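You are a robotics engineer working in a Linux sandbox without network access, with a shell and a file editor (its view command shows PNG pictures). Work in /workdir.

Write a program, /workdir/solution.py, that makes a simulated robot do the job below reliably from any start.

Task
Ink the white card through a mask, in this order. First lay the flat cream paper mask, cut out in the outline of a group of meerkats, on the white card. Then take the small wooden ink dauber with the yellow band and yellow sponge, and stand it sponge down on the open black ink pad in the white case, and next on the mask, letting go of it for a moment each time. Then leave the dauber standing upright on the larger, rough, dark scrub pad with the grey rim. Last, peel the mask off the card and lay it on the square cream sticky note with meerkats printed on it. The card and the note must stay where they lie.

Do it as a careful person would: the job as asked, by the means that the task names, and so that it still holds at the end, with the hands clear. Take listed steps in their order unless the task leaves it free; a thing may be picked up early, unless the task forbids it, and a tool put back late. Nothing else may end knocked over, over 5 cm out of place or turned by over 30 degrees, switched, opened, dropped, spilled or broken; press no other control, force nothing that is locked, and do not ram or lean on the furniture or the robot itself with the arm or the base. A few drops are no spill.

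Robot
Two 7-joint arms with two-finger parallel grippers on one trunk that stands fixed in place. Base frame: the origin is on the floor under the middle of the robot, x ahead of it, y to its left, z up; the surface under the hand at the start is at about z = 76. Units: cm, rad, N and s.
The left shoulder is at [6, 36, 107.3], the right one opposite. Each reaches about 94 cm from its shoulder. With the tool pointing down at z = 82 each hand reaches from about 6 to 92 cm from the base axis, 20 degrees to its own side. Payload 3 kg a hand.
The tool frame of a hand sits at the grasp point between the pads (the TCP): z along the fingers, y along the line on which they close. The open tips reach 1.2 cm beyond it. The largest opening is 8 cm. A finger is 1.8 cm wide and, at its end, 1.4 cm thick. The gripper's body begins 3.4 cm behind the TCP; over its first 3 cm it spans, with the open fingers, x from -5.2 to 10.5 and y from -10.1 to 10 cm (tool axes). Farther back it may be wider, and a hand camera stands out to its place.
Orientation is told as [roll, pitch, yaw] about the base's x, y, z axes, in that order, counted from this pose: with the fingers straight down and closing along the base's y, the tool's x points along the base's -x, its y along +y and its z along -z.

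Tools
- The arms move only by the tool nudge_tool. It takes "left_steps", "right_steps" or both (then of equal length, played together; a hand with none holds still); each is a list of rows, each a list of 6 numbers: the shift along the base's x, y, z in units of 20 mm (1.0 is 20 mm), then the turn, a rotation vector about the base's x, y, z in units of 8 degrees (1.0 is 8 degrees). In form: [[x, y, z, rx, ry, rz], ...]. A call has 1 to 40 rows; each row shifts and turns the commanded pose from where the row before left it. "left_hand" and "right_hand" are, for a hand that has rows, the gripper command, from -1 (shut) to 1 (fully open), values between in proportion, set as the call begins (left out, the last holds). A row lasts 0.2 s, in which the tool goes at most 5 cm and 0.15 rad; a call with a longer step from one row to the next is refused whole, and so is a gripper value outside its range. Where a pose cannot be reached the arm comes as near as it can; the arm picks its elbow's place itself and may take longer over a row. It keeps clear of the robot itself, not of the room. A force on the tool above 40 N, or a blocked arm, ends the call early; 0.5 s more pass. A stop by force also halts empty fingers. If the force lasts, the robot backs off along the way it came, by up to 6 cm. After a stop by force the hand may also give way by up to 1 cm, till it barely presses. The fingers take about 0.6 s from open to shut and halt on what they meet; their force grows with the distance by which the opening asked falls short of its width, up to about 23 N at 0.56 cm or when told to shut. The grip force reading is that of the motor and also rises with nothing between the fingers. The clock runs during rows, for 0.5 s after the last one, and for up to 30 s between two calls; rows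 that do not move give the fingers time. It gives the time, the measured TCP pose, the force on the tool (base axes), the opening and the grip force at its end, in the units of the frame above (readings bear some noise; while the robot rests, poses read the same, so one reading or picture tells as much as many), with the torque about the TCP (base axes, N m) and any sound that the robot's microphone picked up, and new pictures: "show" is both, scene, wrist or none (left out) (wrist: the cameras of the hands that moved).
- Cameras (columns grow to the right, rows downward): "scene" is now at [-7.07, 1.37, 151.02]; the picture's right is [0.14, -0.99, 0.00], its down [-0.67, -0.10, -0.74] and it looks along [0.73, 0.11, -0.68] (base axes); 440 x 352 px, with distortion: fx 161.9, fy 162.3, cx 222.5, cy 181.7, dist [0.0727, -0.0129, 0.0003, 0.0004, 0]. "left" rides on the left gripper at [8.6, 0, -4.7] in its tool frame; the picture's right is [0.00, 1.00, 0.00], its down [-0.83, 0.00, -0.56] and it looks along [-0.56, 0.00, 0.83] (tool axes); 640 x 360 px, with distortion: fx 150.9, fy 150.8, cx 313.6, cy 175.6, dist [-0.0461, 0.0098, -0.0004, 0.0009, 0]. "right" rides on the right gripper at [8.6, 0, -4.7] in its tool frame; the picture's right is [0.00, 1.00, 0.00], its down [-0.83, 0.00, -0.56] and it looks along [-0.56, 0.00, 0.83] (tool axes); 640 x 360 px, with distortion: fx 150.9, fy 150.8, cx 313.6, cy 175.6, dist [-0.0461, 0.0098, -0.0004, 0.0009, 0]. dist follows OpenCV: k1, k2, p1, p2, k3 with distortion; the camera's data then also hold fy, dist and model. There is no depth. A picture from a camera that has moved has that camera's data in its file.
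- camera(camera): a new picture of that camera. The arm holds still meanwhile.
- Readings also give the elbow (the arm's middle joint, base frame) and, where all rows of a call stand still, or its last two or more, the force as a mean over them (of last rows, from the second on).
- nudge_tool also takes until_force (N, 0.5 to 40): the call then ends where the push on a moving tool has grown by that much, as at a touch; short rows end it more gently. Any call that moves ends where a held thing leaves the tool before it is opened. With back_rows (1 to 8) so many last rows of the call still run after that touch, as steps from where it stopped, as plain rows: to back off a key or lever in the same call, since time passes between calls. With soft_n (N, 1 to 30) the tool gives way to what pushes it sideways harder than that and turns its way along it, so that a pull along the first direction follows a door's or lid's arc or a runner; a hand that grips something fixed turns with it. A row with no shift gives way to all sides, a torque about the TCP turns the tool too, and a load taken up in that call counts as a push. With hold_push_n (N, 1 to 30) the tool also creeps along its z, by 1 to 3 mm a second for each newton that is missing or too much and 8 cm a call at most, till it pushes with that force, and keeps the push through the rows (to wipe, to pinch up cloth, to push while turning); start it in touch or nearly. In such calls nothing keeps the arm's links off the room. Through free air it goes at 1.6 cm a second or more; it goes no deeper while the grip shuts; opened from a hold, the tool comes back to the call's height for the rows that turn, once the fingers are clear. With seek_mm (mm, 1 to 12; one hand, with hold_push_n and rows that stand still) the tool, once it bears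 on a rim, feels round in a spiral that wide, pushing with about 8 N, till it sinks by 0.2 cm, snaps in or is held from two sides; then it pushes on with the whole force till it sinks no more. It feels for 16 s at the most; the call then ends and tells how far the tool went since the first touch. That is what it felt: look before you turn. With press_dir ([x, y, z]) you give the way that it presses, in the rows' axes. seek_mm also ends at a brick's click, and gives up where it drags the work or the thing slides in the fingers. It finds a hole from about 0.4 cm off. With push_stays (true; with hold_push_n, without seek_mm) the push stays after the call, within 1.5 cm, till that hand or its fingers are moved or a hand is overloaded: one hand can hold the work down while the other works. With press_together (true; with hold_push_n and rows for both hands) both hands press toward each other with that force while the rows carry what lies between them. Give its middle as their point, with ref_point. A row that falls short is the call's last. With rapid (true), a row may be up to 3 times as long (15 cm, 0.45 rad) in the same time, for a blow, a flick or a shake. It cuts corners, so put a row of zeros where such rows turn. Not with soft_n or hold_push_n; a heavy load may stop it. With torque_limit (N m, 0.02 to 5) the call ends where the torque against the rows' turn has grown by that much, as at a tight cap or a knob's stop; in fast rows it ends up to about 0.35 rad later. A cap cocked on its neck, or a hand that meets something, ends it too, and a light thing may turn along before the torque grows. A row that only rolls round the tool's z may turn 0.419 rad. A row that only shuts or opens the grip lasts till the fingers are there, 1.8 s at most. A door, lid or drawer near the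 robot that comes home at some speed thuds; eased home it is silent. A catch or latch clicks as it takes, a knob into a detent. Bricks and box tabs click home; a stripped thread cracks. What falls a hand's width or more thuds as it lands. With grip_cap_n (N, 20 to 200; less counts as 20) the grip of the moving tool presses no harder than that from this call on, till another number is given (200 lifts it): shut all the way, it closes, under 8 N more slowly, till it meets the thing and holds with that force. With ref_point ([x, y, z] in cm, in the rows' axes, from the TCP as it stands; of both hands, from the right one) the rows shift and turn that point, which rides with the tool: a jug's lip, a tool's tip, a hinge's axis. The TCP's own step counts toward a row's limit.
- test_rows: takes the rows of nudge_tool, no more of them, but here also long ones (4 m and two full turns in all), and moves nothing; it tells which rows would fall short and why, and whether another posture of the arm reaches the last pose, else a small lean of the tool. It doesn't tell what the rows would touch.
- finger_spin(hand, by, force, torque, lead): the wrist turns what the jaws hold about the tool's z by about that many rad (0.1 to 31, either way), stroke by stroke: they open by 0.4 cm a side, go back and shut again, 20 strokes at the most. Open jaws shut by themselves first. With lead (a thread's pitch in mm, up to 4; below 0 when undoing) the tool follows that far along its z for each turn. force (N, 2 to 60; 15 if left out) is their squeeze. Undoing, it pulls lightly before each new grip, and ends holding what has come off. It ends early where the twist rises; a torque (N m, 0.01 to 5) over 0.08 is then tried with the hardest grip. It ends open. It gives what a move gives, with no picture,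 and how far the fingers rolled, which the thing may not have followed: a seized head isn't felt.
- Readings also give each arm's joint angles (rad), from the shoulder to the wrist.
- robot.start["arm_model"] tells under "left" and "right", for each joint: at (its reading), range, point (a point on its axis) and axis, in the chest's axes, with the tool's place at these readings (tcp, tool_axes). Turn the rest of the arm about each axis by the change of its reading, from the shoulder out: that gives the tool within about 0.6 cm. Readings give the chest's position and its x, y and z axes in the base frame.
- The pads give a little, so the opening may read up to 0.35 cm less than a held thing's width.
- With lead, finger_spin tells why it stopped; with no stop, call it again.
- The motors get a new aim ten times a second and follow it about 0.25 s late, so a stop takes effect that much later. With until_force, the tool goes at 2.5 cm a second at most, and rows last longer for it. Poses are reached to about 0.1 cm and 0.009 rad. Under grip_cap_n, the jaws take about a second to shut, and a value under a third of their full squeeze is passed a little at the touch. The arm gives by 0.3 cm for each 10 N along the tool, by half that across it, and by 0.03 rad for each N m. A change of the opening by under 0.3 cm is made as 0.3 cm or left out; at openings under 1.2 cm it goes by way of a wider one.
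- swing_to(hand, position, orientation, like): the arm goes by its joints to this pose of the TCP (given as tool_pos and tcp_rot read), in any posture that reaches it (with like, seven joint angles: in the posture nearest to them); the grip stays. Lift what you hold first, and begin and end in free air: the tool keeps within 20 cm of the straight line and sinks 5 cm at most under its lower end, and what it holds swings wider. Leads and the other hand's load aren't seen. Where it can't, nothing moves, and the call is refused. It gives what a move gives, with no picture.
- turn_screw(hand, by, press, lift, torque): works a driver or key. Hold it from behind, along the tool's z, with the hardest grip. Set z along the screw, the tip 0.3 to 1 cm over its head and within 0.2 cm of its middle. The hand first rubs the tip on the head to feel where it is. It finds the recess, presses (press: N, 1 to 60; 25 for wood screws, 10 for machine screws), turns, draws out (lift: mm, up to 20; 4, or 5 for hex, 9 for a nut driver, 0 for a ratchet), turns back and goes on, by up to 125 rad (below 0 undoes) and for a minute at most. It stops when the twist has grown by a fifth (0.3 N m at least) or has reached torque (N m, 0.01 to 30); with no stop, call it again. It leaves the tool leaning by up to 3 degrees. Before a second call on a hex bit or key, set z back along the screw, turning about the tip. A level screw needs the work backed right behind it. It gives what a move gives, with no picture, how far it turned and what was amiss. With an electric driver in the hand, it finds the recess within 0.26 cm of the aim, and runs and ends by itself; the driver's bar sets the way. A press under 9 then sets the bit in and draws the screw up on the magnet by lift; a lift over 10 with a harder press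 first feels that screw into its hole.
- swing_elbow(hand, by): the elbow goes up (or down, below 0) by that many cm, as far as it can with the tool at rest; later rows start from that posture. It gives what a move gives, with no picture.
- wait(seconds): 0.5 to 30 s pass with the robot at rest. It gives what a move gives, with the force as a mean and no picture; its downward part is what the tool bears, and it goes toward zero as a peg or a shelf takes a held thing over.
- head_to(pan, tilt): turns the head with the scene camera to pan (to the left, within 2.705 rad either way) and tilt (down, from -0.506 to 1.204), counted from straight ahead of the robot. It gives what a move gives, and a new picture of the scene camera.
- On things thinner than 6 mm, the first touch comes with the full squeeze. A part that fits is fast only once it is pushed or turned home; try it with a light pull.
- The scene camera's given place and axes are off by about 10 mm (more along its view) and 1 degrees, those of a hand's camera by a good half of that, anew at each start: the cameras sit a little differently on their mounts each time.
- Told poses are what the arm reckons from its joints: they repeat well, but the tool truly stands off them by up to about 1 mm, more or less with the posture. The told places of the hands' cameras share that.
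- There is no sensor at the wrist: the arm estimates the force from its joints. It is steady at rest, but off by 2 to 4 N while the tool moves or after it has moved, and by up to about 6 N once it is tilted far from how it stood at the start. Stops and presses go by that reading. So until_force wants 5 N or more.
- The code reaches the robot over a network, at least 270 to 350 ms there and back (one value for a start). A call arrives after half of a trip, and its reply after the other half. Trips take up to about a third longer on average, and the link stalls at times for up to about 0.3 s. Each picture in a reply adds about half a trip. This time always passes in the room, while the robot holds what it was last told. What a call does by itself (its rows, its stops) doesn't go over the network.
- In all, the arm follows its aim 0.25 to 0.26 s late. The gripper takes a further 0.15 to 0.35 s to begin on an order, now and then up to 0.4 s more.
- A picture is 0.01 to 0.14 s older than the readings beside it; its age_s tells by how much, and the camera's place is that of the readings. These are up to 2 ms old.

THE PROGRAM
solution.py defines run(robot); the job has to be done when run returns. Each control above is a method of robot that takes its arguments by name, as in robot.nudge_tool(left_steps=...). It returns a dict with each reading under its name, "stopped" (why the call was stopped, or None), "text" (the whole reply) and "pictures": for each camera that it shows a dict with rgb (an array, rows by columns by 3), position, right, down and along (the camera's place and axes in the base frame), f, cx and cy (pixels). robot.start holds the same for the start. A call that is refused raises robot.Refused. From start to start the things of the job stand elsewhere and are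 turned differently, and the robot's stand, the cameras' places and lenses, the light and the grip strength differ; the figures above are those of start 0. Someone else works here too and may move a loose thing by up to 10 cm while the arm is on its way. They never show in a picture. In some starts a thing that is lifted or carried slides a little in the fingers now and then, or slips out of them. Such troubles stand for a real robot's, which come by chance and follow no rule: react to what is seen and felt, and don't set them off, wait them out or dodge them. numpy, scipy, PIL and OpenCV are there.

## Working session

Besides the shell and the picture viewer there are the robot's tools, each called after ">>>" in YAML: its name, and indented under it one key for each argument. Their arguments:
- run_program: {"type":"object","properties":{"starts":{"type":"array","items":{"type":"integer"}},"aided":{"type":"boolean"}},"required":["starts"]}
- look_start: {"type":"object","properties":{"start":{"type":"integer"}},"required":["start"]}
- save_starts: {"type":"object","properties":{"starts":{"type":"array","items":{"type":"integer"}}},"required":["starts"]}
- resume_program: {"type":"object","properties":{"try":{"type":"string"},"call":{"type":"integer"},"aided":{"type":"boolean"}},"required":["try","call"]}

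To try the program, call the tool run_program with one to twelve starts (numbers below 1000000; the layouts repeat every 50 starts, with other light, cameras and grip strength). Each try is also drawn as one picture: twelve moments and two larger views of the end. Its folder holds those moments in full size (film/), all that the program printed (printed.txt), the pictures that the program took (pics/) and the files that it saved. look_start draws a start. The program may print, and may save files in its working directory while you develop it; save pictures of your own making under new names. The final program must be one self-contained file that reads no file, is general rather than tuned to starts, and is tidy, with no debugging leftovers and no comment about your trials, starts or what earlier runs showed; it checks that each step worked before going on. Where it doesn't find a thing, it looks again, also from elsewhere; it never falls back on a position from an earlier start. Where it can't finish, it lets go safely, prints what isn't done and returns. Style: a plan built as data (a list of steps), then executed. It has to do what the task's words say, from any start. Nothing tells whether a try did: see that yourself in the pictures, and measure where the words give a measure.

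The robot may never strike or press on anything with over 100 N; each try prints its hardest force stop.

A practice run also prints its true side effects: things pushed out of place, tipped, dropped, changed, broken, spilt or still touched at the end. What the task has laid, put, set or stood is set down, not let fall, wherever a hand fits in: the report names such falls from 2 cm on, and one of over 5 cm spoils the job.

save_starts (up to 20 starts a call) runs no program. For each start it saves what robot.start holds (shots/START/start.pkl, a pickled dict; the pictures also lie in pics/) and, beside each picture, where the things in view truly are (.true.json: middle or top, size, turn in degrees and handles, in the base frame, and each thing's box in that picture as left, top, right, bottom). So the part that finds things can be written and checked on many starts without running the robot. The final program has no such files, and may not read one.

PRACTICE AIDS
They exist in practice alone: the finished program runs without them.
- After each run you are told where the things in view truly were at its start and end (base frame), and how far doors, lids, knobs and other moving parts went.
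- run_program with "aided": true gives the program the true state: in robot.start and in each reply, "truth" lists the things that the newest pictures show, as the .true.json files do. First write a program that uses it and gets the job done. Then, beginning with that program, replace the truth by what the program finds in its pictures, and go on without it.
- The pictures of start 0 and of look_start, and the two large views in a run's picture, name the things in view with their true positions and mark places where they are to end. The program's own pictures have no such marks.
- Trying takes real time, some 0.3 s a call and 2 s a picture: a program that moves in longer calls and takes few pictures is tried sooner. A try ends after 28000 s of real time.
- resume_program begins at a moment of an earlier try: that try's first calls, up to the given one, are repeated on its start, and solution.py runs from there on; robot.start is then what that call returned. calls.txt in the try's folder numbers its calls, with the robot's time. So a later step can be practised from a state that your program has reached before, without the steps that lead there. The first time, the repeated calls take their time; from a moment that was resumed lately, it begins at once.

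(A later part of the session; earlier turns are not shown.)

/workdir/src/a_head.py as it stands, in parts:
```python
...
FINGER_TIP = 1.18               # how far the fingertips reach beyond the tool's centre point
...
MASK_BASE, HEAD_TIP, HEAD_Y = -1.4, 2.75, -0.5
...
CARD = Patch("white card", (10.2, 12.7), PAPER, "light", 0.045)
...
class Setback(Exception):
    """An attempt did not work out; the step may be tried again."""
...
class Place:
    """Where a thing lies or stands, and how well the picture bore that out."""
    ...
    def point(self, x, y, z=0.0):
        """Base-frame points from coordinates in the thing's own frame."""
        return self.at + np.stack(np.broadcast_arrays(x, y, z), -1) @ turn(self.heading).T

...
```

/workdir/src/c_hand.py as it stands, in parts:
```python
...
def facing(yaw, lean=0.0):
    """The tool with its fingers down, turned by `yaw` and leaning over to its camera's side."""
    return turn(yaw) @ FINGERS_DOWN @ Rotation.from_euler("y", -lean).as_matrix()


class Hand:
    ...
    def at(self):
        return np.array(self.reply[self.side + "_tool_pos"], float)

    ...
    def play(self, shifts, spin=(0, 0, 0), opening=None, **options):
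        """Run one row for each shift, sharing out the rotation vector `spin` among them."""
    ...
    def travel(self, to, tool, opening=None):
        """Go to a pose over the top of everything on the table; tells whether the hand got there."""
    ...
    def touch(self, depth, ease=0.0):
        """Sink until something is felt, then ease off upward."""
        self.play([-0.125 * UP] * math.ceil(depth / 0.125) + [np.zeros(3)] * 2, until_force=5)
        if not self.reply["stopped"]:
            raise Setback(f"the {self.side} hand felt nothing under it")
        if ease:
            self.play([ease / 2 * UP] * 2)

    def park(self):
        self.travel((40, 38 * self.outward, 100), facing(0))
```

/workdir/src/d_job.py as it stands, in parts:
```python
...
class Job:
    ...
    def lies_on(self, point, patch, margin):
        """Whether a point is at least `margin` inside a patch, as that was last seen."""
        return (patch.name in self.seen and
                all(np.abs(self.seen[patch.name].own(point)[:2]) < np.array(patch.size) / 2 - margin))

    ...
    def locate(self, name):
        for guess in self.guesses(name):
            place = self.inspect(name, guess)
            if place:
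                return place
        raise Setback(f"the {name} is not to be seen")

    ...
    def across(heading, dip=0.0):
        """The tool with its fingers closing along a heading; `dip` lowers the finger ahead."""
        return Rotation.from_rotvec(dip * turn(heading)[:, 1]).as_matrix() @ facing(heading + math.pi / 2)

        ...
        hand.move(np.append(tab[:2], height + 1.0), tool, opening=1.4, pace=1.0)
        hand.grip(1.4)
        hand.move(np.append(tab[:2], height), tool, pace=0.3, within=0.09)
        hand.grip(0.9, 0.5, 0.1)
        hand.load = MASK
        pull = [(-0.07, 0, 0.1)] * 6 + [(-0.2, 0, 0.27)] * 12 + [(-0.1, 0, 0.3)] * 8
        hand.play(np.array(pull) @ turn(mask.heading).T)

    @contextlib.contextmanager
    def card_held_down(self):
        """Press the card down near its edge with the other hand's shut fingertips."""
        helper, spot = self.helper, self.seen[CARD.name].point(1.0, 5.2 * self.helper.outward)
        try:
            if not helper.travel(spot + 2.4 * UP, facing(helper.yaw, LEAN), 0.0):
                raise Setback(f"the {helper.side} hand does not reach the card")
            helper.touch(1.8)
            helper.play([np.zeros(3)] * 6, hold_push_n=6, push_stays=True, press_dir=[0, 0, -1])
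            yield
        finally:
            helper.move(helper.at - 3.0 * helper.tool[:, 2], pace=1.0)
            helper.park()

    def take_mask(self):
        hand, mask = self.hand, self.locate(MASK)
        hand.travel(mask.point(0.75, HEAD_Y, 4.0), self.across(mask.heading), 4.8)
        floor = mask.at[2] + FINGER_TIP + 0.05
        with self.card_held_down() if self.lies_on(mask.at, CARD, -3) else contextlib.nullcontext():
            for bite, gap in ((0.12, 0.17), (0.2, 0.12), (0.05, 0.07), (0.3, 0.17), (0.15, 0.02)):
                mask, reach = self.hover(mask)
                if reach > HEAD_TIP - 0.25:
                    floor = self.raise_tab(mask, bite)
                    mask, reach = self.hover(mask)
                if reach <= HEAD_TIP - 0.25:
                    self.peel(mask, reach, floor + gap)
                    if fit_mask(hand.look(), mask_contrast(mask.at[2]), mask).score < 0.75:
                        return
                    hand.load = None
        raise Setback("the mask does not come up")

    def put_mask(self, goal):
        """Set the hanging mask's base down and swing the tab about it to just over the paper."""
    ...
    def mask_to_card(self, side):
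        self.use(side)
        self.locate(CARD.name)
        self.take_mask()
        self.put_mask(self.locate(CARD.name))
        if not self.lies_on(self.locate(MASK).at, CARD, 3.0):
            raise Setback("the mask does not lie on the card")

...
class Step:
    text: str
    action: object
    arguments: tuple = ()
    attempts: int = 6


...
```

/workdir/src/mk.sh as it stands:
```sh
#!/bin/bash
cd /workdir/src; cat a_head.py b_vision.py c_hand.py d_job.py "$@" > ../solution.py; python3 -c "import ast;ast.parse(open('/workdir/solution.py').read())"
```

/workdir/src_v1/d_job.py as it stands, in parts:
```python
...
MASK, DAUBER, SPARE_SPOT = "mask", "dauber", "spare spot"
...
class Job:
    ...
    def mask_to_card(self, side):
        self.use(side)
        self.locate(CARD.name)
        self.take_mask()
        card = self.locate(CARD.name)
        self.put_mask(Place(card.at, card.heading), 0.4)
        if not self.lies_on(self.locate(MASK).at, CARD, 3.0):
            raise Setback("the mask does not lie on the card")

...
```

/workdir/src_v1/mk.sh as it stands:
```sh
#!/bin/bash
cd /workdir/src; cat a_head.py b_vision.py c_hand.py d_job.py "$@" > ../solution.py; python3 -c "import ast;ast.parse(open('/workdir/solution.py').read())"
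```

>>> resume_program:
  try: "030_start0"
  call: 143

```text
start 0: the program ran to its end; ended at 602 s after 108 calls; force stops 0; side effects: none; picture: runs/036_start0/film.png
truly, at the start (base frame, cm): flat meerkat mask middle [51.4, -10.0, 76.0], its own corners [[50.0, -6.6, 76.0], [50.0, -13.4, 76.0], [53.9, -11.2, 76.0], [54.1, -10.1, 76.0]], 100% lying open; white stamped card middle [65.9, -4.5, 76.3], its own corners [[60.8, 1.9, 76.3], [60.8, -10.8, 76.3], [71.0, -10.8, 76.3], [71.0, 1.9, 76.3]], 100% lying open; yellow ink dauber middle [63.8, -45.7, 78.5], turned -142.0 degrees; black ink pad middle [79.3, -26.2, 77.7], turned -84.0 degrees; stamp scrub pad middle [36.5, 32.1, 76.7], turned 49.0 degrees; stamped sticky note middle [63.8, -19.3, 76.5], its own corners [[60.0, -15.5, 76.3], [60.0, -23.1, 76.3], [67.6, -23.1, 76.8], [67.5, -15.5, 76.8]], 100% lying open; cream card middle [61.5, -56.0, 76.0], its own corners [[57.5, -51.0, 76.0], [58.1, -61.4, 76.0], [65.5, -61.1, 76.0], [64.9, -50.6, 76.0]], 100% lying open; ink pad lid middle [79.3, -26.2, 76.7], turned -84.0 degrees; lid of the red ink pad middle [74.7, -55.0, 77.7], turned to -0.0 degrees (shut 0.0, open 170.0); meerkat stamp middle [79.1, -0.6, 78.3], turned -87.0 degrees; grid paper pad middle [71.7, -12.1, 76.1], turned -90.0 degrees; red ink pad middle [75.0, -55.0, 76.7], turned -90.0 degrees; large acrylic block middle [79.8, -1.1, 77.1], turned -86.0 degrees; blue card middle [61.0, -70.0, 76.0], its own corners [[57.7, -64.5, 76.0], [56.9, -75.0, 76.0], [64.3, -75.5, 76.0], [65.0, -65.0, 76.0]], 100% lying open; blue cap middle [81.0, 33.0, 77.6], turned -90.0 degrees; blue ink cube middle [81.0, 33.0, 76.8], turned -90.0 degrees
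truly, at the end (base frame, cm): flat meerkat mask middle [66.3, -4.5, 76.4], its own corners [[64.8, -1.2, 76.4], [65.1, -7.9, 76.4], [68.0, -5.6, 76.8], [68.0, -4.5, 76.9]], 100% lying open; white stamped card middle [66.1, -4.4, 76.3], its own corners [[61.1, 1.9, 76.3], [61.0, -10.8, 76.3], [71.2, -10.8, 76.3], [71.2, 1.9, 76.3]], 100% lying open; yellow ink dauber middle [36.5, 32.2, 79.9], turned -141.0 degrees; black ink pad middle [79.3, -26.2, 77.7], turned -84.0 degrees; stamp scrub pad middle [36.5, 32.1, 76.7], turned 49.0 degrees; stamped sticky note middle [63.8, -19.3, 76.5], its own corners [[60.0, -15.5, 76.3], [60.0, -23.1, 76.3], [67.6, -23.1, 76.8], [67.5, -15.5, 76.8]], 100% lying open; grid paper pad middle [71.7, -12.1, 76.1], turned -90.0 degrees; meerkat stamp middle [79.1, -0.6, 78.3], turned -87.0 degrees; large acrylic block middle [79.8, -1.1, 77.1], turned -86.0 degrees; ink pad lid middle [79.3, -26.2, 76.7], turned -84.0 degrees; small acrylic block middle [97.0, 10.0, 76.8], turned -95.0 degrees; long acrylic block middle [98.0, -4.0, 76.8], turned -87.0 degrees; blue cap middle [81.0, 33.0, 77.6], turned -90.0 degrees; blue ink cube middle [81.0, 33.0, 76.8], turned -90.0 degrees; grass cling stamp middle [97.6, -16.0, 76.2], turned -84.0 degrees; star cling stamp middle [97.6, -23.5, 76.2], turned -100.0 degrees
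truly, parts that move: lid of the red ink pad turns from 0 (shut) to 170 (open) degrees: -0 at the start, -0 to -0 on the way, -0 at the end
A30 (6,0,0) 5.2* (6,2.6,0) 5.3* (4,0,0) 4.8* (2,0,0) 7.1 (0,0,0) 6.9 (-2.3,0,0) 6.8 (-2.3,2.6,0) 6.2 (2.6,6,0) 2.7* (6,0,0.2) 2.1* (0,0,0.2) 5.0 (-2.3,0,0.2) 4.8
B48 (6,0,0) 4.3 (6,2.6,0) 3.9 (4,0,0) 4.8 (2,0,0) 5.6 (0,0,0) 5.3 (-2.3,0,0) 4.8 (-2.3,2.6,0) 4.7 (2.6,6,0) 5.4 (6,0,0.2) 2.0* (0,0,0.2) 1.9* (-2.3,0,0.2) 2.0*
A30y (6,0,0) 6.3* (6,2.6,0) 6.1* (4,0,0) 6.5* (2,0,0) 7.2 (0,0,0) 7.3 (-2.3,0,0) 6.5 (-2.3,2.6,0) 6.1 (2.6,6,0) 4.0* (6,0,0.2) 2.2* (0,0,0.2) 5.6 (-2.3,0,0.2) 4.4
```

```bash
cd /workdir/src; python3 - <<'E'
s=open('d_job.py').read()
a=s.index('    @contextlib.contextmanager'); b=s.index('            for bite, gap')
s=s[:a]+'''    @contextlib.contextmanager
    def card_held_down(self):
        """Press the card down near its edge with the other hand, which leans far out of the way."""
        hand, helper, card = self.hand, self.helper, self.seen[CARD.name]
        aside = card.point(0, 9 * hand.outward, 8.5)
        hand.travel(aside, hand.tool)
        try:
            if not helper.travel(card.point(-1.0, 5.4 * helper.outward, 2.5),
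                                 facing(-helper.yaw, -0.82), 0.0):
                raise Setback(f"the {helper.side} hand does not reach the card")
            helper.touch(1.8)
            helper.play([np.zeros(3)] * 6, hold_push_n=6, push_stays=True, press_dir=[0, 0, -1])
            yield
        finally:
            try:
                hand.travel(aside, hand.tool)
            finally:
                helper.park()

    def take_mask(self):
        hand, mask = self.hand, self.locate(MASK)
        floor = mask.at[2] + FINGER_TIP + 0.05
        with self.card_held_down() if self.lies_on(mask.at, CARD, -3) else contextlib.nullcontext():
            hand.travel(mask.point(0.75, HEAD_Y, 4.0), self.across(mask.heading), 4.8)
'''+s[b:]
s=s.replace('''        self.put_mask(self.locate(CARD.name))
''','''        card = self.locate(CARD.name)
        self.put_mask(Place(card.point(0, 1.2 * self.hand.outward), card.heading))
''')
s=s.replace("attempts: int = 6","attempts: int = 3")
open('d_job.py','w').write(s)
E
./mk.sh z_dev.py
```

```text
(no output)
```

>>> run_program:
  starts: [0,33,14,3]
  aided: true

```text
start 0: the program ran to its end; ended at 454 s after 227 calls; force stops 2, the hardest at 45 N; side effects: card was pushed out of place; picture: runs/037_start0/film.png
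truly, at the start (base frame, cm): flat meerkat mask middle [51.4, -10.0, 76.0], its own corners [[50.0, -6.6, 76.0], [50.0, -13.4, 76.0], [53.9, -11.2, 76.0], [54.1, -10.1, 76.0]], 100% lying open; white stamped card middle [65.9, -4.5, 76.3], its own corners [[60.8, 1.9, 76.3], [60.8, -10.8, 76.3], [71.0, -10.8, 76.3], [71.0, 1.9, 76.3]], 100% lying open; yellow ink dauber middle [63.8, -45.7, 78.5], turned -142.0 degrees; black ink pad middle [79.3, -26.2, 77.7], turned -84.0 degrees; stamp scrub pad middle [36.5, 32.1, 76.7], turned 49.0 degrees; stamped sticky note middle [63.8, -19.3, 76.5], its own corners [[60.0, -15.5, 76.3], [60.0, -23.1, 76.3], [67.6, -23.1, 76.8], [67.5, -15.5, 76.8]], 100% lying open; cream card middle [61.5, -56.0, 76.0], its own corners [[57.5, -51.0, 76.0], [58.1, -61.4, 76.0], [65.5, -61.1, 76.0], [64.9, -50.6, 76.0]], 100% lying open; ink pad lid middle [79.3, -26.2, 76.7], turned -84.0 degrees; lid of the red ink pad middle [74.7, -55.0, 77.7], turned to -0.0 degrees (shut 0.0, open 170.0); meerkat stamp middle [79.1, -0.6, 78.3], turned -87.0 degrees; grid paper pad middle [71.7, -12.1, 76.1], turned -90.0 degrees; red ink pad middle [75.0, -55.0, 76.7], turned -90.0 degrees; large acrylic block middle [79.8, -1.1, 77.1], turned -86.0 degrees; blue card middle [61.0, -70.0, 76.0], its own corners [[57.7, -64.5, 76.0], [56.9, -75.0, 76.0], [64.3, -75.5, 76.0], [65.0, -65.0, 76.0]], 100% lying open; blue cap middle [81.0, 33.0, 77.6], turned -90.0 degrees; blue ink cube middle [81.0, 33.0, 76.8], turned -90.0 degrees
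truly, at the end (base frame, cm): flat meerkat mask middle [53.4, 2.3, 76.3], its own corners [[56.6, 4.1, 76.3], [49.9, 3.2, 76.1], [52.5, 0.3, 76.7], [53.6, 0.4, 76.8]], 100% lying open; white stamped card middle [53.5, 4.4, 76.2], its own corners [[59.2, 10.2, 76.4], [46.6, 8.8, 76.0], [47.8, -1.3, 76.0], [60.4, 0.1, 76.5]], 100% lying open; yellow ink dauber middle [36.6, 32.3, 79.9], turned -142.0 degrees; black ink pad middle [79.3, -26.2, 77.7], turned -84.0 degrees; stamp scrub pad middle [36.5, 32.1, 76.7], turned 49.0 degrees; stamped sticky note middle [63.8, -19.3, 76.5], its own corners [[60.0, -15.5, 76.3], [60.0, -23.1, 76.3], [67.6, -23.1, 76.8], [67.5, -15.5, 76.8]], 100% lying open; disc magnet middle [61.3, 53.6, 77.4], turned -90.0 degrees; disc magnet middle [64.0, 53.6, 77.4], turned -90.0 degrees; cream card middle [61.5, -56.0, 76.0], its own corners [[57.5, -51.0, 76.0], [58.1, -61.4, 76.0], [65.5, -61.1, 76.0], [64.9, -50.6, 76.0]], 100% lying open; stamping press middle [70.5, 60.0, 77.3], turned -90.0 degrees; lid of the red ink pad middle [74.7, -55.0, 77.7], turned to -0.0 degrees (shut 0.0, open 170.0); red cap middle [79.0, 40.0, 77.6], turned -90.0 degrees
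truly, parts that move: lid of the red ink pad turns from 0 (shut) to 170 (open) degrees: -0 at the start, -0 to -0 on the way, -0 at the end; lid of the blue ink pad turns from 0 (shut) to 170 (open) degrees: -0 at the start, -0 to -0 on the way, -0 at the end
lay the mask on the sticky note: the right hand was stopped in row 2 (right hand): the force on the tool passed its limit at 43 N (the readings are from after the stop) (hand on the other arm); the commanded pose is now the measured one
lay the mask on the sticky note: the right hand was stopped in row 2 (right hand): the force on the tool passed its limit at 45 N (the readings are from after the stop) (hand on the other arm); the commanded pose is now the measured one
lay the mask on the sticky note: the mask is not where it was seen
Not done: lay the mask on the sticky note

start 33: the program ran to its end; ended at 665 s after 326 calls; force stops 3, the hardest at 48 N; side effects: none; picture: runs/037_start33/film.png
truly, at the start (base frame, cm): flat meerkat mask middle [46.4, -15.0, 76.0], its own corners [[45.0, -11.6, 76.0], [45.0, -18.4, 76.0], [48.9, -16.2, 76.0], [49.1, -15.1, 76.0]], 100% lying open; white stamped card middle [60.9, -9.4, 76.3], its own corners [[55.8, -3.1, 76.3], [55.8, -15.8, 76.3], [66.0, -15.8, 76.3], [66.0, -3.1, 76.3]], 100% lying open; yellow ink dauber middle [41.0, -13.4, 78.5], turned -47.0 degrees; black ink pad middle [74.3, -31.2, 77.7], turned -84.0 degrees; stamp scrub pad middle [29.9, 23.4, 76.7], turned -11.0 degrees; stamped sticky note middle [58.8, -24.3, 76.5], its own corners [[55.0, -20.5, 76.3], [55.0, -28.1, 76.3], [62.6, -28.0, 76.8], [62.5, -20.4, 76.8]], 100% lying open; blue cap middle [76.0, 28.0, 77.6], turned -90.0 degrees; blue ink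 cube middle [76.0, 28.0, 76.8], turned -90.0 degrees; meerkat stamp middle [74.1, -5.6, 78.3], turned -87.0 degrees; large acrylic block middle [74.8, -6.1, 77.1], turned -86.0 degrees; red cap middle [74.0, 35.0, 77.6], turned -90.0 degrees; red ink cube middle [74.0, 35.0, 76.8], turned -90.0 degrees; small acrylic block middle [92.0, 5.0, 76.8], turned -95.0 degrees; grid paper pad middle [66.7, -17.1, 76.1], turned -90.0 degrees; ink pad lid middle [74.3, -31.2, 76.7], turned -84.0 degrees; lever of the embossing press middle [94.8, 32.0, 80.3], turned to -16.0 degrees (shut -16.0, open 0.0)
truly, at the end (base frame, cm): flat meerkat mask middle [62.6, -11.0, 76.4], its own corners [[61.1, -7.6, 76.4], [61.4, -14.4, 76.4], [64.4, -12.1, 76.8], [64.4, -11.0, 77.0]], 100% lying open; white stamped card middle [59.5, -10.5, 76.3], its own corners [[54.4, -4.2, 76.3], [54.4, -16.9, 76.3], [64.6, -16.9, 76.3], [64.6, -4.2, 76.3]], 100% lying open; yellow ink dauber middle [29.9, 23.1, 79.9], turned 57.0 degrees; black ink pad middle [74.3, -31.1, 77.7], turned -84.0 degrees; stamp scrub pad middle [29.9, 23.4, 76.7], turned -11.0 degrees; stamped sticky note middle [58.8, -24.3, 76.5], its own corners [[55.0, -20.5, 76.3], [55.0, -28.1, 76.3], [62.6, -28.1, 76.8], [62.5, -20.5, 76.8]], 100% lying open; disc magnet middle [56.3, 48.6, 77.4], turned -90.0 degrees; disc magnet middle [59.0, 48.6, 77.4], turned -90.0 degrees; cream card middle [56.5, -61.0, 76.0], its own corners [[52.5, -56.0, 76.0], [53.1, -66.4, 76.0], [60.5, -66.0, 76.0], [59.9, -55.6, 76.0]], 100% lying open; stamping press middle [65.5, 55.0, 77.3], turned -90.0 degrees; red cap middle [74.0, 35.0, 77.6], turned -90.0 degrees; red ink cube middle [74.0, 35.0, 76.8], turned -90.0 degrees; grid paper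 pad middle [66.6, -17.1, 76.1], turned -90.0 degrees; balloon stamp middle [76.1, 55.0, 87.3], turned -90.0 degrees; ink pad lid middle [74.3, -31.2, 76.7], turned -84.0 degrees; lid of the stamping press middle [76.9, 55.0, 87.6], turned to 112.0 degrees (shut 0.0, open 112.0)
truly, parts that move: lever of the embossing press turns from -16 (shut) to 0 (open) degrees: -16 at the start, -16 to -16 on the way, -16 at the end; lid of the stamping press turns from 0 (shut) to 112 (open) degrees: 112 at the start, 112 to 112 on the way, 112 at the end; lid of the red ink pad turns from 0 (shut) to 170 (open) degrees: -0 at the start, -0 to -0 on the way, -0 at the end
leave the dauber on the scrub pad: the dauber slipped out of the fingers
leave the dauber on the scrub pad: the dauber slipped out of the fingers
lay the mask on the sticky note: the right hand was stopped in row 2 (right hand): the force on the tool passed its limit at 42 N (the readings are from after the stop) (hand on the other arm); the commanded pose is now the measured one
lay the mask on the sticky note: the right hand was stopped in row 2 (right hand): the force on the tool passed its limit at 48 N (the readings are from after the stop) (hand on the other arm); the commanded pose is now the measured one
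lay the mask on the sticky note: the right hand was stopped in row 2 (right hand): the force on the tool passed its limit at 45 N (the readings are from after the stop) (hand on the other arm); the commanded pose is now the measured one
Not done: lay the mask on the sticky note

start 14: the program ran to its end; ended at 460 s after 224 calls; force stops 3, the hardest at 46 N; side effects: none; picture: runs/037_start14/film.png
truly, at the start (base frame, cm): flat meerkat mask middle [41.4, 5.0, 76.0], its own corners [[40.0, 8.4, 76.0], [40.0, 1.6, 76.0], [43.9, 3.8, 76.0], [44.1, 4.9, 76.0]], 100% lying open; white stamped card middle [55.9, 10.6, 76.3], its own corners [[50.8, 16.9, 76.3], [50.8, 4.2, 76.3], [61.0, 4.2, 76.3], [61.0, 16.9, 76.3]], 100% lying open; yellow ink dauber middle [23.6, -10.3, 78.5], turned 51.0 degrees; black ink pad middle [69.3, -11.2, 77.7], turned -84.0 degrees; stamp scrub pad middle [50.9, 36.5, 76.7], turned 31.0 degrees; stamped sticky note middle [53.8, -4.3, 76.5], its own corners [[50.0, -0.5, 76.3], [50.0, -8.1, 76.3], [57.6, -8.0, 76.8], [57.5, -0.4, 76.8]], 100% lying open; meerkat stamp middle [69.1, 14.4, 78.3], turned -87.0 degrees; large acrylic block middle [69.8, 13.9, 77.1], turned -86.0 degrees; blue cap middle [71.0, 48.0, 77.6], turned -90.0 degrees; blue ink cube middle [71.0, 48.0, 76.8], turned -90.0 degrees; grid paper pad middle [61.7, 2.9, 76.1], turned -90.0 degrees; small acrylic block middle [87.0, 25.0, 76.8], turned -95.0 degrees; red cap middle [69.0, 55.0, 77.6], turned -90.0 degrees; ink pad lid middle [69.3, -11.2, 76.7], turned -84.0 degrees; red ink cube middle [69.0, 55.0, 76.8], turned -90.0 degrees; long acrylic block middle [88.0, 11.0, 76.8], turned -87.0 degrees
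truly, at the end (base frame, cm): flat meerkat mask middle [57.8, 9.5, 76.4], its own corners [[56.3, 12.8, 76.4], [56.7, 6.1, 76.4], [59.5, 8.4, 77.2], [59.4, 9.5, 77.2]], 100% lying open; white stamped card middle [55.2, 9.6, 76.3], its own corners [[50.1, 16.0, 76.3], [50.0, 3.3, 76.3], [60.2, 3.2, 76.3], [60.3, 15.9, 76.3]], 100% lying open; yellow ink dauber middle [51.1, 36.5, 79.9], turned 50.0 degrees; black ink pad middle [69.3, -11.1, 77.7], turned -84.0 degrees; stamp scrub pad middle [50.9, 36.5, 76.7], turned 30.0 degrees; stamped sticky note middle [53.8, -4.3, 76.5], its own corners [[50.0, -0.5, 76.3], [50.0, -8.1, 76.3], [57.6, -8.1, 76.8], [57.5, -0.5, 76.8]], 100% lying open; cream card middle [51.5, -41.0, 76.0], its own corners [[47.5, -36.0, 76.0], [48.1, -46.4, 76.0], [55.5, -46.0, 76.0], [54.9, -35.6, 76.0]], 100% lying open; blue card middle [51.0, -55.0, 76.0], its own corners [[47.7, -49.5, 76.0], [46.9, -60.0, 76.0], [54.3, -60.5, 76.0], [55.1, -50.0, 76.0]], 100% lying open; lid of the red ink pad middle [64.7, -40.0, 77.7], turned to -0.0 degrees (shut 0.0, open 170.0); red ink pad middle [65.0, -40.0, 76.7], turned -90.0 degrees; lid of the blue ink pad middle [64.7, -55.0, 77.7], turned to -0.0 degrees (shut 0.0, open 170.0); blue ink pad middle [65.0, -55.0, 76.7], turned -90.0 degrees; blue cap middle [71.0, 48.0, 77.6], turned -90.0 degrees; blue ink cube middle [71.0, 48.0, 76.8], turned -90.0 degrees; red cap middle [69.0, 55.0, 77.6], turned -90.0 degrees; red ink cube middle [69.0, 55.0, 76.8], turned -90.0 degrees
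truly, parts that move: lid of the red ink pad turns from 0 (shut) to 170 (open) degrees: -0 at the start, -0 to -0 on the way, -0 at the end; lid of the blue ink pad turns from 0 (shut) to 170 (open) degrees: -0 at the start, -0 to -0 on the way, -0 at the end
lay the mask on the sticky note: the left hand was stopped in row 2 (left hand): the force on the tool passed its limit at 40 N (the readings are from after the stop); the commanded pose is now the measured one
lay the mask on the sticky note: the right hand was stopped in row 2 (left hand): the force on the tool passed its limit at 46 N (the readings are from after the stop) (hand on the other arm); the commanded pose is now the measured one
lay the mask on the sticky note: the right hand was stopped in row 2 (right hand): the force on the tool passed its limit at 45 N (the readings are from after the stop) (hand on the other arm); the commanded pose is now the measured one
Not done: lay the mask on the sticky note

start 3: the program ran to its end; ended at 276 s after 136 calls; force stops 0; side effects: yellow dauber tipped; picture: runs/037_start3/film.png
truly, at the start (base frame, cm): flat meerkat mask middle [41.4, 0.0, 76.0], its own corners [[40.0, 3.4, 76.0], [40.0, -3.4, 76.0], [43.9, -1.2, 76.0], [44.1, -0.1, 76.0]], 100% lying open; white stamped card middle [55.9, 5.6, 76.3], its own corners [[50.8, 11.9, 76.3], [50.8, -0.8, 76.3], [61.0, -0.8, 76.3], [61.0, 11.9, 76.3]], 100% lying open; yellow ink dauber middle [34.3, -23.3, 78.5], turned 70.0 degrees; black ink pad middle [69.3, -16.2, 77.7], turned -84.0 degrees; stamp scrub pad middle [30.8, 41.6, 76.7], turned -180.0 degrees; stamped sticky note middle [53.8, -9.3, 76.5], its own corners [[50.0, -5.5, 76.3], [50.0, -13.1, 76.3],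 [57.6, -13.0, 76.8], [57.5, -5.4, 76.8]], 100% lying open; ink pad lid middle [69.3, -16.2, 76.7], turned -84.0 degrees; grid paper pad middle [61.7, -2.1, 76.1], turned -90.0 degrees; meerkat stamp middle [69.1, 9.4, 78.3], turned -87.0 degrees; large acrylic block middle [69.8, 8.9, 77.1], turned -86.0 degrees; cream card middle [51.5, -46.0, 76.0], its own corners [[47.5, -41.0, 76.0], [48.1, -51.4, 76.0], [55.5, -51.0, 76.0], [54.9, -40.6, 76.0]], 100% lying open; lid of the red ink pad middle [64.7, -45.0, 77.7], turned to -0.0 degrees (shut 0.0, open 170.0); red ink pad middle [65.0, -45.0, 76.7], turned -90.0 degrees; blue cap middle [71.0, 43.0, 77.6], turned -90.0 degrees; blue ink cube middle [71.0, 43.0, 76.8], turned -90.0 degrees; small acrylic block middle [87.0, 20.0, 76.8], turned -95.0 degrees
truly, at the end (base frame, cm): flat meerkat mask middle [56.3, 4.2, 76.4], its own corners [[54.9, 7.7, 76.4], [54.9, 0.9, 76.4], [58.0, 3.1, 77.0], [58.0, 4.2, 76.9]], 100% lying open; white stamped card middle [55.9, 5.6, 76.3], its own corners [[50.9, 12.1, 76.3], [50.7, -0.6, 76.3], [60.9, -0.8, 76.3], [61.1, 11.9, 76.3]], 100% lying open; yellow ink dauber middle [31.6, -28.2, 77.0], turned -179.0 degrees; black ink pad middle [69.3, -16.2, 77.7], turned -84.0 degrees; stamp scrub pad middle [30.8, 41.6, 76.7], turned -180.0 degrees; stamped sticky note middle [53.8, -9.3, 76.5], its own corners [[50.0, -5.5, 76.3], [50.0, -13.1, 76.3], [57.6, -13.0, 76.8], [57.5, -5.4, 76.8]], 100% lying open; cream card middle [51.5, -46.0, 76.0], its own corners [[47.5, -41.0, 76.0], [48.1, -51.4, 76.0], [55.5, -51.0, 76.0], [54.9, -40.6, 76.0]], 100% lying open; lid of the red ink pad middle [64.7, -45.0, 77.7], turned to -0.0 degrees (shut 0.0, open 170.0); blue card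 middle [51.0, -60.0, 76.0], its own corners [[47.7, -54.5, 76.0], [46.9, -65.0, 76.0], [54.3, -65.5, 76.0], [55.1, -55.0, 76.0]], 100% lying open; red ink pad middle [65.0, -45.0, 76.7], turned -90.0 degrees; disc magnet middle [51.3, 63.6, 77.4], turned -90.0 degrees; disc magnet middle [54.0, 63.6, 77.4], turned -90.0 degrees; red cap middle [69.0, 50.0, 77.6], turned -90.0 degrees; blue cap middle [71.0, 43.0, 77.6], turned -90.0 degrees; red ink cube middle [69.0, 50.0, 76.8], turned -90.0 degrees; blue ink cube middle [71.0, 43.0, 76.8], turned -90.0 degrees
truly, parts that move: lid of the red ink pad turns from 0 (shut) to 170 (open) degrees: -0 at the start, -0 to -0 on the way, -0 at the end; lid of the blue ink pad turns from 0 (shut) to 170 (open) degrees: -0 at the start, -0 to -0 on the way, -0 at the end
stand the dauber on the ink pad: the dauber slipped out of the fingers
stand the dauber on the ink pad: the right hand felt nothing under it
stand the dauber on the ink pad: the dauber is not to be seen
Not done: stand the dauber on the ink pad; stand the dauber on the mask; leave the dauber on the scrub pad; lay the mask on the sticky note
```

```bash
cd /workdir; ls; ls src dev; wc -l src/*.py; cat src/a_head.py
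```

```text
dev
layouts.txt
pics
runs
shots
solution.py
src
src_v1
start0
tl.py
dev:
c1.py
data.py
e1.py
e10.py
e11.py
e12.py
e13.py
e14.py
e15.py
e16.py
e17.py
e18.py
e2.py
e3.py
e4.py
e5.py
e6.py
e7.py
e8.py
e9.py
f1.py
f2.py
f3.py
from.sh
g1.py
g2.py
g3.py
geo.py
last.sh
lg.sh
lib.py
mk.sh
mont.py
rr.py
t1.py
t10.py
t11.py
t12.py
t2.py
t3.py
t4.py
t5.py
t5r.py
t6.py
t7.py
t8.py
t9.py
v0.py
vt.py
x.py

src:
a_head.py
b_vision.py
c_hand.py
d_job.py
mk.sh
z_dev.py
  101 src/a_head.py
  282 src/b_vision.py
  119 src/c_hand.py
  381 src/d_job.py
   51 src/z_dev.py
  934 total
"""Ink a card through a paper mask with a two-armed robot.

Lengths are in cm, angles in rad, all in the robot's base frame. Things are found with the hand
cameras, whose mounts are first corrected against the fingertips. The mask is handled by its
faces only: a fingertip turns up the tall meerkat's head, and that tab is pinched.
"""
import contextlib
import math
from dataclasses import dataclass, replace

import cv2
import numpy as np
from scipy import ndimage, optimize
from scipy.spatial.transform import Rotation

TABLE = 76.0
PAPER = TABLE + 0.33            # top of the card and the note, which lie on the grid pad
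FINGER_TIP = 1.18               # how far the fingertips reach beyond the tool's centre point
CRUISE = TABLE + 8.2            # hand height at which even a held thing clears the others
REACH = 79.0                    # from above the shoulder, with the fingers down
UP = np.array([0.0, 0.0, 1.0])
FINGERS_DOWN = np.diag([-1.0, 1.0, -1.0])

# The mask's outline about its middle; x runs from the straight base to the tall meerkat's head.
MASK_OUTLINE = np.array([
    (-1.4, -3.38), (-0.9, -3.33), (-0.39, -2.82), (0.6, -2.61), (0.78, -2.4), (0.81, -1.95),
    (0.63, -1.8), (0.24, -1.95), (-0.57, -1.83), (-0.6, -1.44), (-0.21, -1.0), (0.51, -0.87),
    (1.29, -1.14), (1.68, -0.84), (2.04, -0.84), (2.55, -1.05), (2.8, -0.45), (2.67, -0.09),
    (2.4, -0.14), (1.41, 0.09), (1.23, 0.27), (1.23, 0.84), (0.72, 0.84), (0.42, 1.02),
    (0.27, 1.32), (0.24, 1.8), (0.57, 2.28), (0.45, 2.97), (0.21, 3.03), (-0.15, 2.61),
    (-0.48, 2.55), (-0.66, 3.09), (-0.96, 3.39), (-1.4, 3.34)])
MASK_BASE, HEAD_TIP, HEAD_Y = -1.4, 2.75, -0.5
INK_SPOT = (0.0, -0.35)         # on the mask, with the sponge's rim reaching through to the card
NOTE_FLAT = -1.1                # the middle of the note's flat part; its far end curls up

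# The dauber from its sponge up: height, radius and yellowness.
DAUBER_PROFILE = np.array([
    (0.0, 0.9, 1.0), (0.1, 0.97, 1.0), (0.62, 0.97, 1.0), (0.68, 1.02, 0.5), (1.1, 1.0, 0.5),
    (1.6, 0.6, 0.5), (2.8, 0.58, 0.5), (3.95, 0.87, 0.5), (4.0, 0.89, 1.0), (4.6, 0.86, 1.0),
    (4.65, 0.8, 0.5), (5.0, 0.45, 0.5)])
DAUBER_MIDDLE, DAUBER_BAND, DAUBER_RADIUS = 2.5, 4.3, 0.95
DAUBER_GRIP = 4.0               # height of the grasp above the sponge


@dataclass(frozen=True)
class Patch:
    """A rectangle that stands out from its surroundings in one layer of a picture."""
    name: str
    size: tuple
    z: float
    layer: str
    contrast: float


CARD = Patch("white card", (10.2, 12.7), PAPER, "light", 0.045)
NOTE = Patch("sticky note", (7.6, 7.6), PAPER, "blue", -0.055)
INK_PAD = Patch("ink pad", (9.0, 6.5), TABLE + 2.6, "light", -1.0)
SCRUB_PAD = Patch("scrub pad", (14.0, 9.5), TABLE + 1.4, "light", -0.8)
PATCHES = {patch.name: patch for patch in (CARD, NOTE, INK_PAD, SCRUB_PAD)}
MASK, DAUBER, SPARE_SPOT = "mask", "dauber", "spare spot"


class Setback(Exception):
    """An attempt did not work out; the step may be tried again."""


class Slip(Setback):
    """What a hand held has left its fingers, about over `point`."""

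    def __init__(self, thing, point):
        super().__init__(f"the {thing} slipped out of the fingers")
        self.thing, self.point = thing, point


def turn(angle):
    return Rotation.from_euler("z", angle).as_matrix()


def wrap(angle, middle=0.0, period=2 * math.pi):
    return (angle - middle + period / 2) % period - period / 2 + middle


@dataclass
class Place:
    """Where a thing lies or stands, and how well the picture bore that out."""
    at: np.ndarray
    heading: float = 0.0
    score: float = 1.0
    fallen: bool = False

    def point(self, x, y, z=0.0):
        """Base-frame points from coordinates in the thing's own frame."""
        return self.at + np.stack(np.broadcast_arrays(x, y, z), -1) @ turn(self.heading).T

    def own(self, point):
        return (np.asarray(point) - self.at) @ turn(self.heading)

    def distance(self, other):
        return float(np.linalg.norm(self.at[:2] - other.at[:2]))
```

```bash
cd /workdir; cat src/c_hand.py
```

```text
# ---------------------------------------------------------------- moving

def facing(yaw, lean=0.0):
    """The tool with its fingers down, turned by `yaw` and leaning over to its camera's side."""
    return turn(yaw) @ FINGERS_DOWN @ Rotation.from_euler("y", -lean).as_matrix()


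class Hand:
    """One arm with its gripper and its camera."""

    def __init__(self, robot, side):
        self.robot, self.side, self.reply = robot, side, robot.start
        self.outward = 1 if side == "left" else -1
        self.yaw = -self.outward * math.pi / 2      # at work the camera looks in from outside
        self.mount = self.wood = self.view = self.load = None

    @property
    def at(self):
        return np.array(self.reply[self.side + "_tool_pos"], float)

    @property
    def tool(self):
        angles = self.reply[self.side + "_tcp_rot"]
        return Rotation.from_euler("xyz", angles).as_matrix() @ FINGERS_DOWN

    @property
    def opening(self):
        return float(self.reply[self.side + "_gripper_width"])

    def yaw_of(self, tool):
        """A tool's yaw, counted within the one full turn that the wrist allows."""
        return wrap(math.atan2(-tool[0, 1], tool[1, 1]), -self.outward * math.pi / 3)

    def look(self):
        self.play([np.zeros(3)], show="wrist")
        picture = self.reply["pictures"][self.side]
        self.view = View(picture, self.at, self.tool, self.opening, self.mount)
        return self.view

    def within_reach(self, point):
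        """The nearest point at the same height that the hand reaches with its fingers down."""
        shoulder = np.array([6.0, 36.0 * self.outward, point[2]])
        distance = np.linalg.norm(point - shoulder)
        return shoulder + (point - shoulder) * min(1.0, REACH / distance)

    def play(self, shifts, spin=(0, 0, 0), opening=None, **options):
        """Run one row for each shift, sharing out the rotation vector `spin` among them."""
        share = np.asarray(spin) / len(shifts) / math.radians(8)
        options[self.side + "_steps"] = [[*map(float, np.asarray(shift) / 2), *map(float, share)]
                                         for shift in shifts]
        if opening is not None:
            options[self.side + "_hand"] = opening / 4 - 1
        try:
            self.reply = self.robot.nudge_tool(**options)
        except self.robot.Refused as refusal:
            raise Setback(f"a move was refused: {refusal}") from refusal
        stop = self.reply["stopped"] or ""
        if self.load and "left the tool" in stop or self.load == DAUBER and self.opening < 0.8:
            thing, self.load = self.load, None
            raise Slip(thing, np.append(self.at[:2], TABLE))
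        if stop and "until_force" not in options:
            raise Setback(f"the {self.side} hand was {stop}")

    def move(self, to, tool=None, opening=None, pace=4.0, within=0.3):
        """Go straight to a pose, at most `pace` cm a row; tells whether the hand got there."""
        tool = self.tool if tool is None else tool
        for share in (1.0, 0.7, 0.7):
            shift = share * (to - self.at)
            spin = share * Rotation.from_matrix(tool @ self.tool.T).as_rotvec()
            rows = math.ceil(max(np.linalg.norm(shift) / pace, np.linalg.norm(spin) / 0.13, 2))
            rows = min(rows, 40)
            self.play([shift / rows] * rows, spin, opening)
            askew = Rotation.from_matrix(tool @ self.tool.T).magnitude()
            if np.linalg.norm(to - self.at) < within and askew < 0.1:
                return True
        return False

    def go(self, to, tool=None, **options):
        if not self.move(to, tool, **options):
            raise Setback(f"the {self.side} hand does not reach {np.round(to, 1)}")

    def rise(self, height):
        if self.at[2] < height - 0.3:
            self.move(np.append(self.at[:2], height), pace=1.5, within=1.0)

    def travel(self, to, tool, opening=None):
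        """Go to a pose over the top of everything on the table; tells whether the hand got there."""
        to = self.within_reach(np.asarray(to, float))
        self.rise(CRUISE)
        start, over = self.at, np.append(to[:2], max(to[2], CRUISE))
        first, last = self.yaw_of(self.tool), self.yaw_of(tool)
        stages = math.ceil(abs(last - first) / 2.0)
        pace = 2.5 if self.load else 4.0
        for stage in range(1, stages):
            self.move(start + (over - start) * stage / stages,
                      facing(first + (last - first) * stage / stages), opening, pace, within=2.0)
        arrived = self.move(over, tool, opening, pace, within=1.0)
        return arrived and (to[2] >= CRUISE or self.move(to, tool, pace=1.5))

    def grip(self, *openings):
        for opening in openings:
            self.play([np.zeros(3)] * 4, opening=opening)

    def release(self, *openings):
        self.load = None
        self.grip(*openings)

    def touch(self, depth, ease=0.0):
        """Sink until something is felt, then ease off upward."""
        self.play([-0.125 * UP] * math.ceil(depth / 0.125) + [np.zeros(3)] * 2, until_force=5)
        if not self.reply["stopped"]:
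            raise Setback(f"the {self.side} hand felt nothing under it")
        if ease:
            self.play([ease / 2 * UP] * 2)

    def park(self):
        self.travel((40, 38 * self.outward, 100), facing(0))
```

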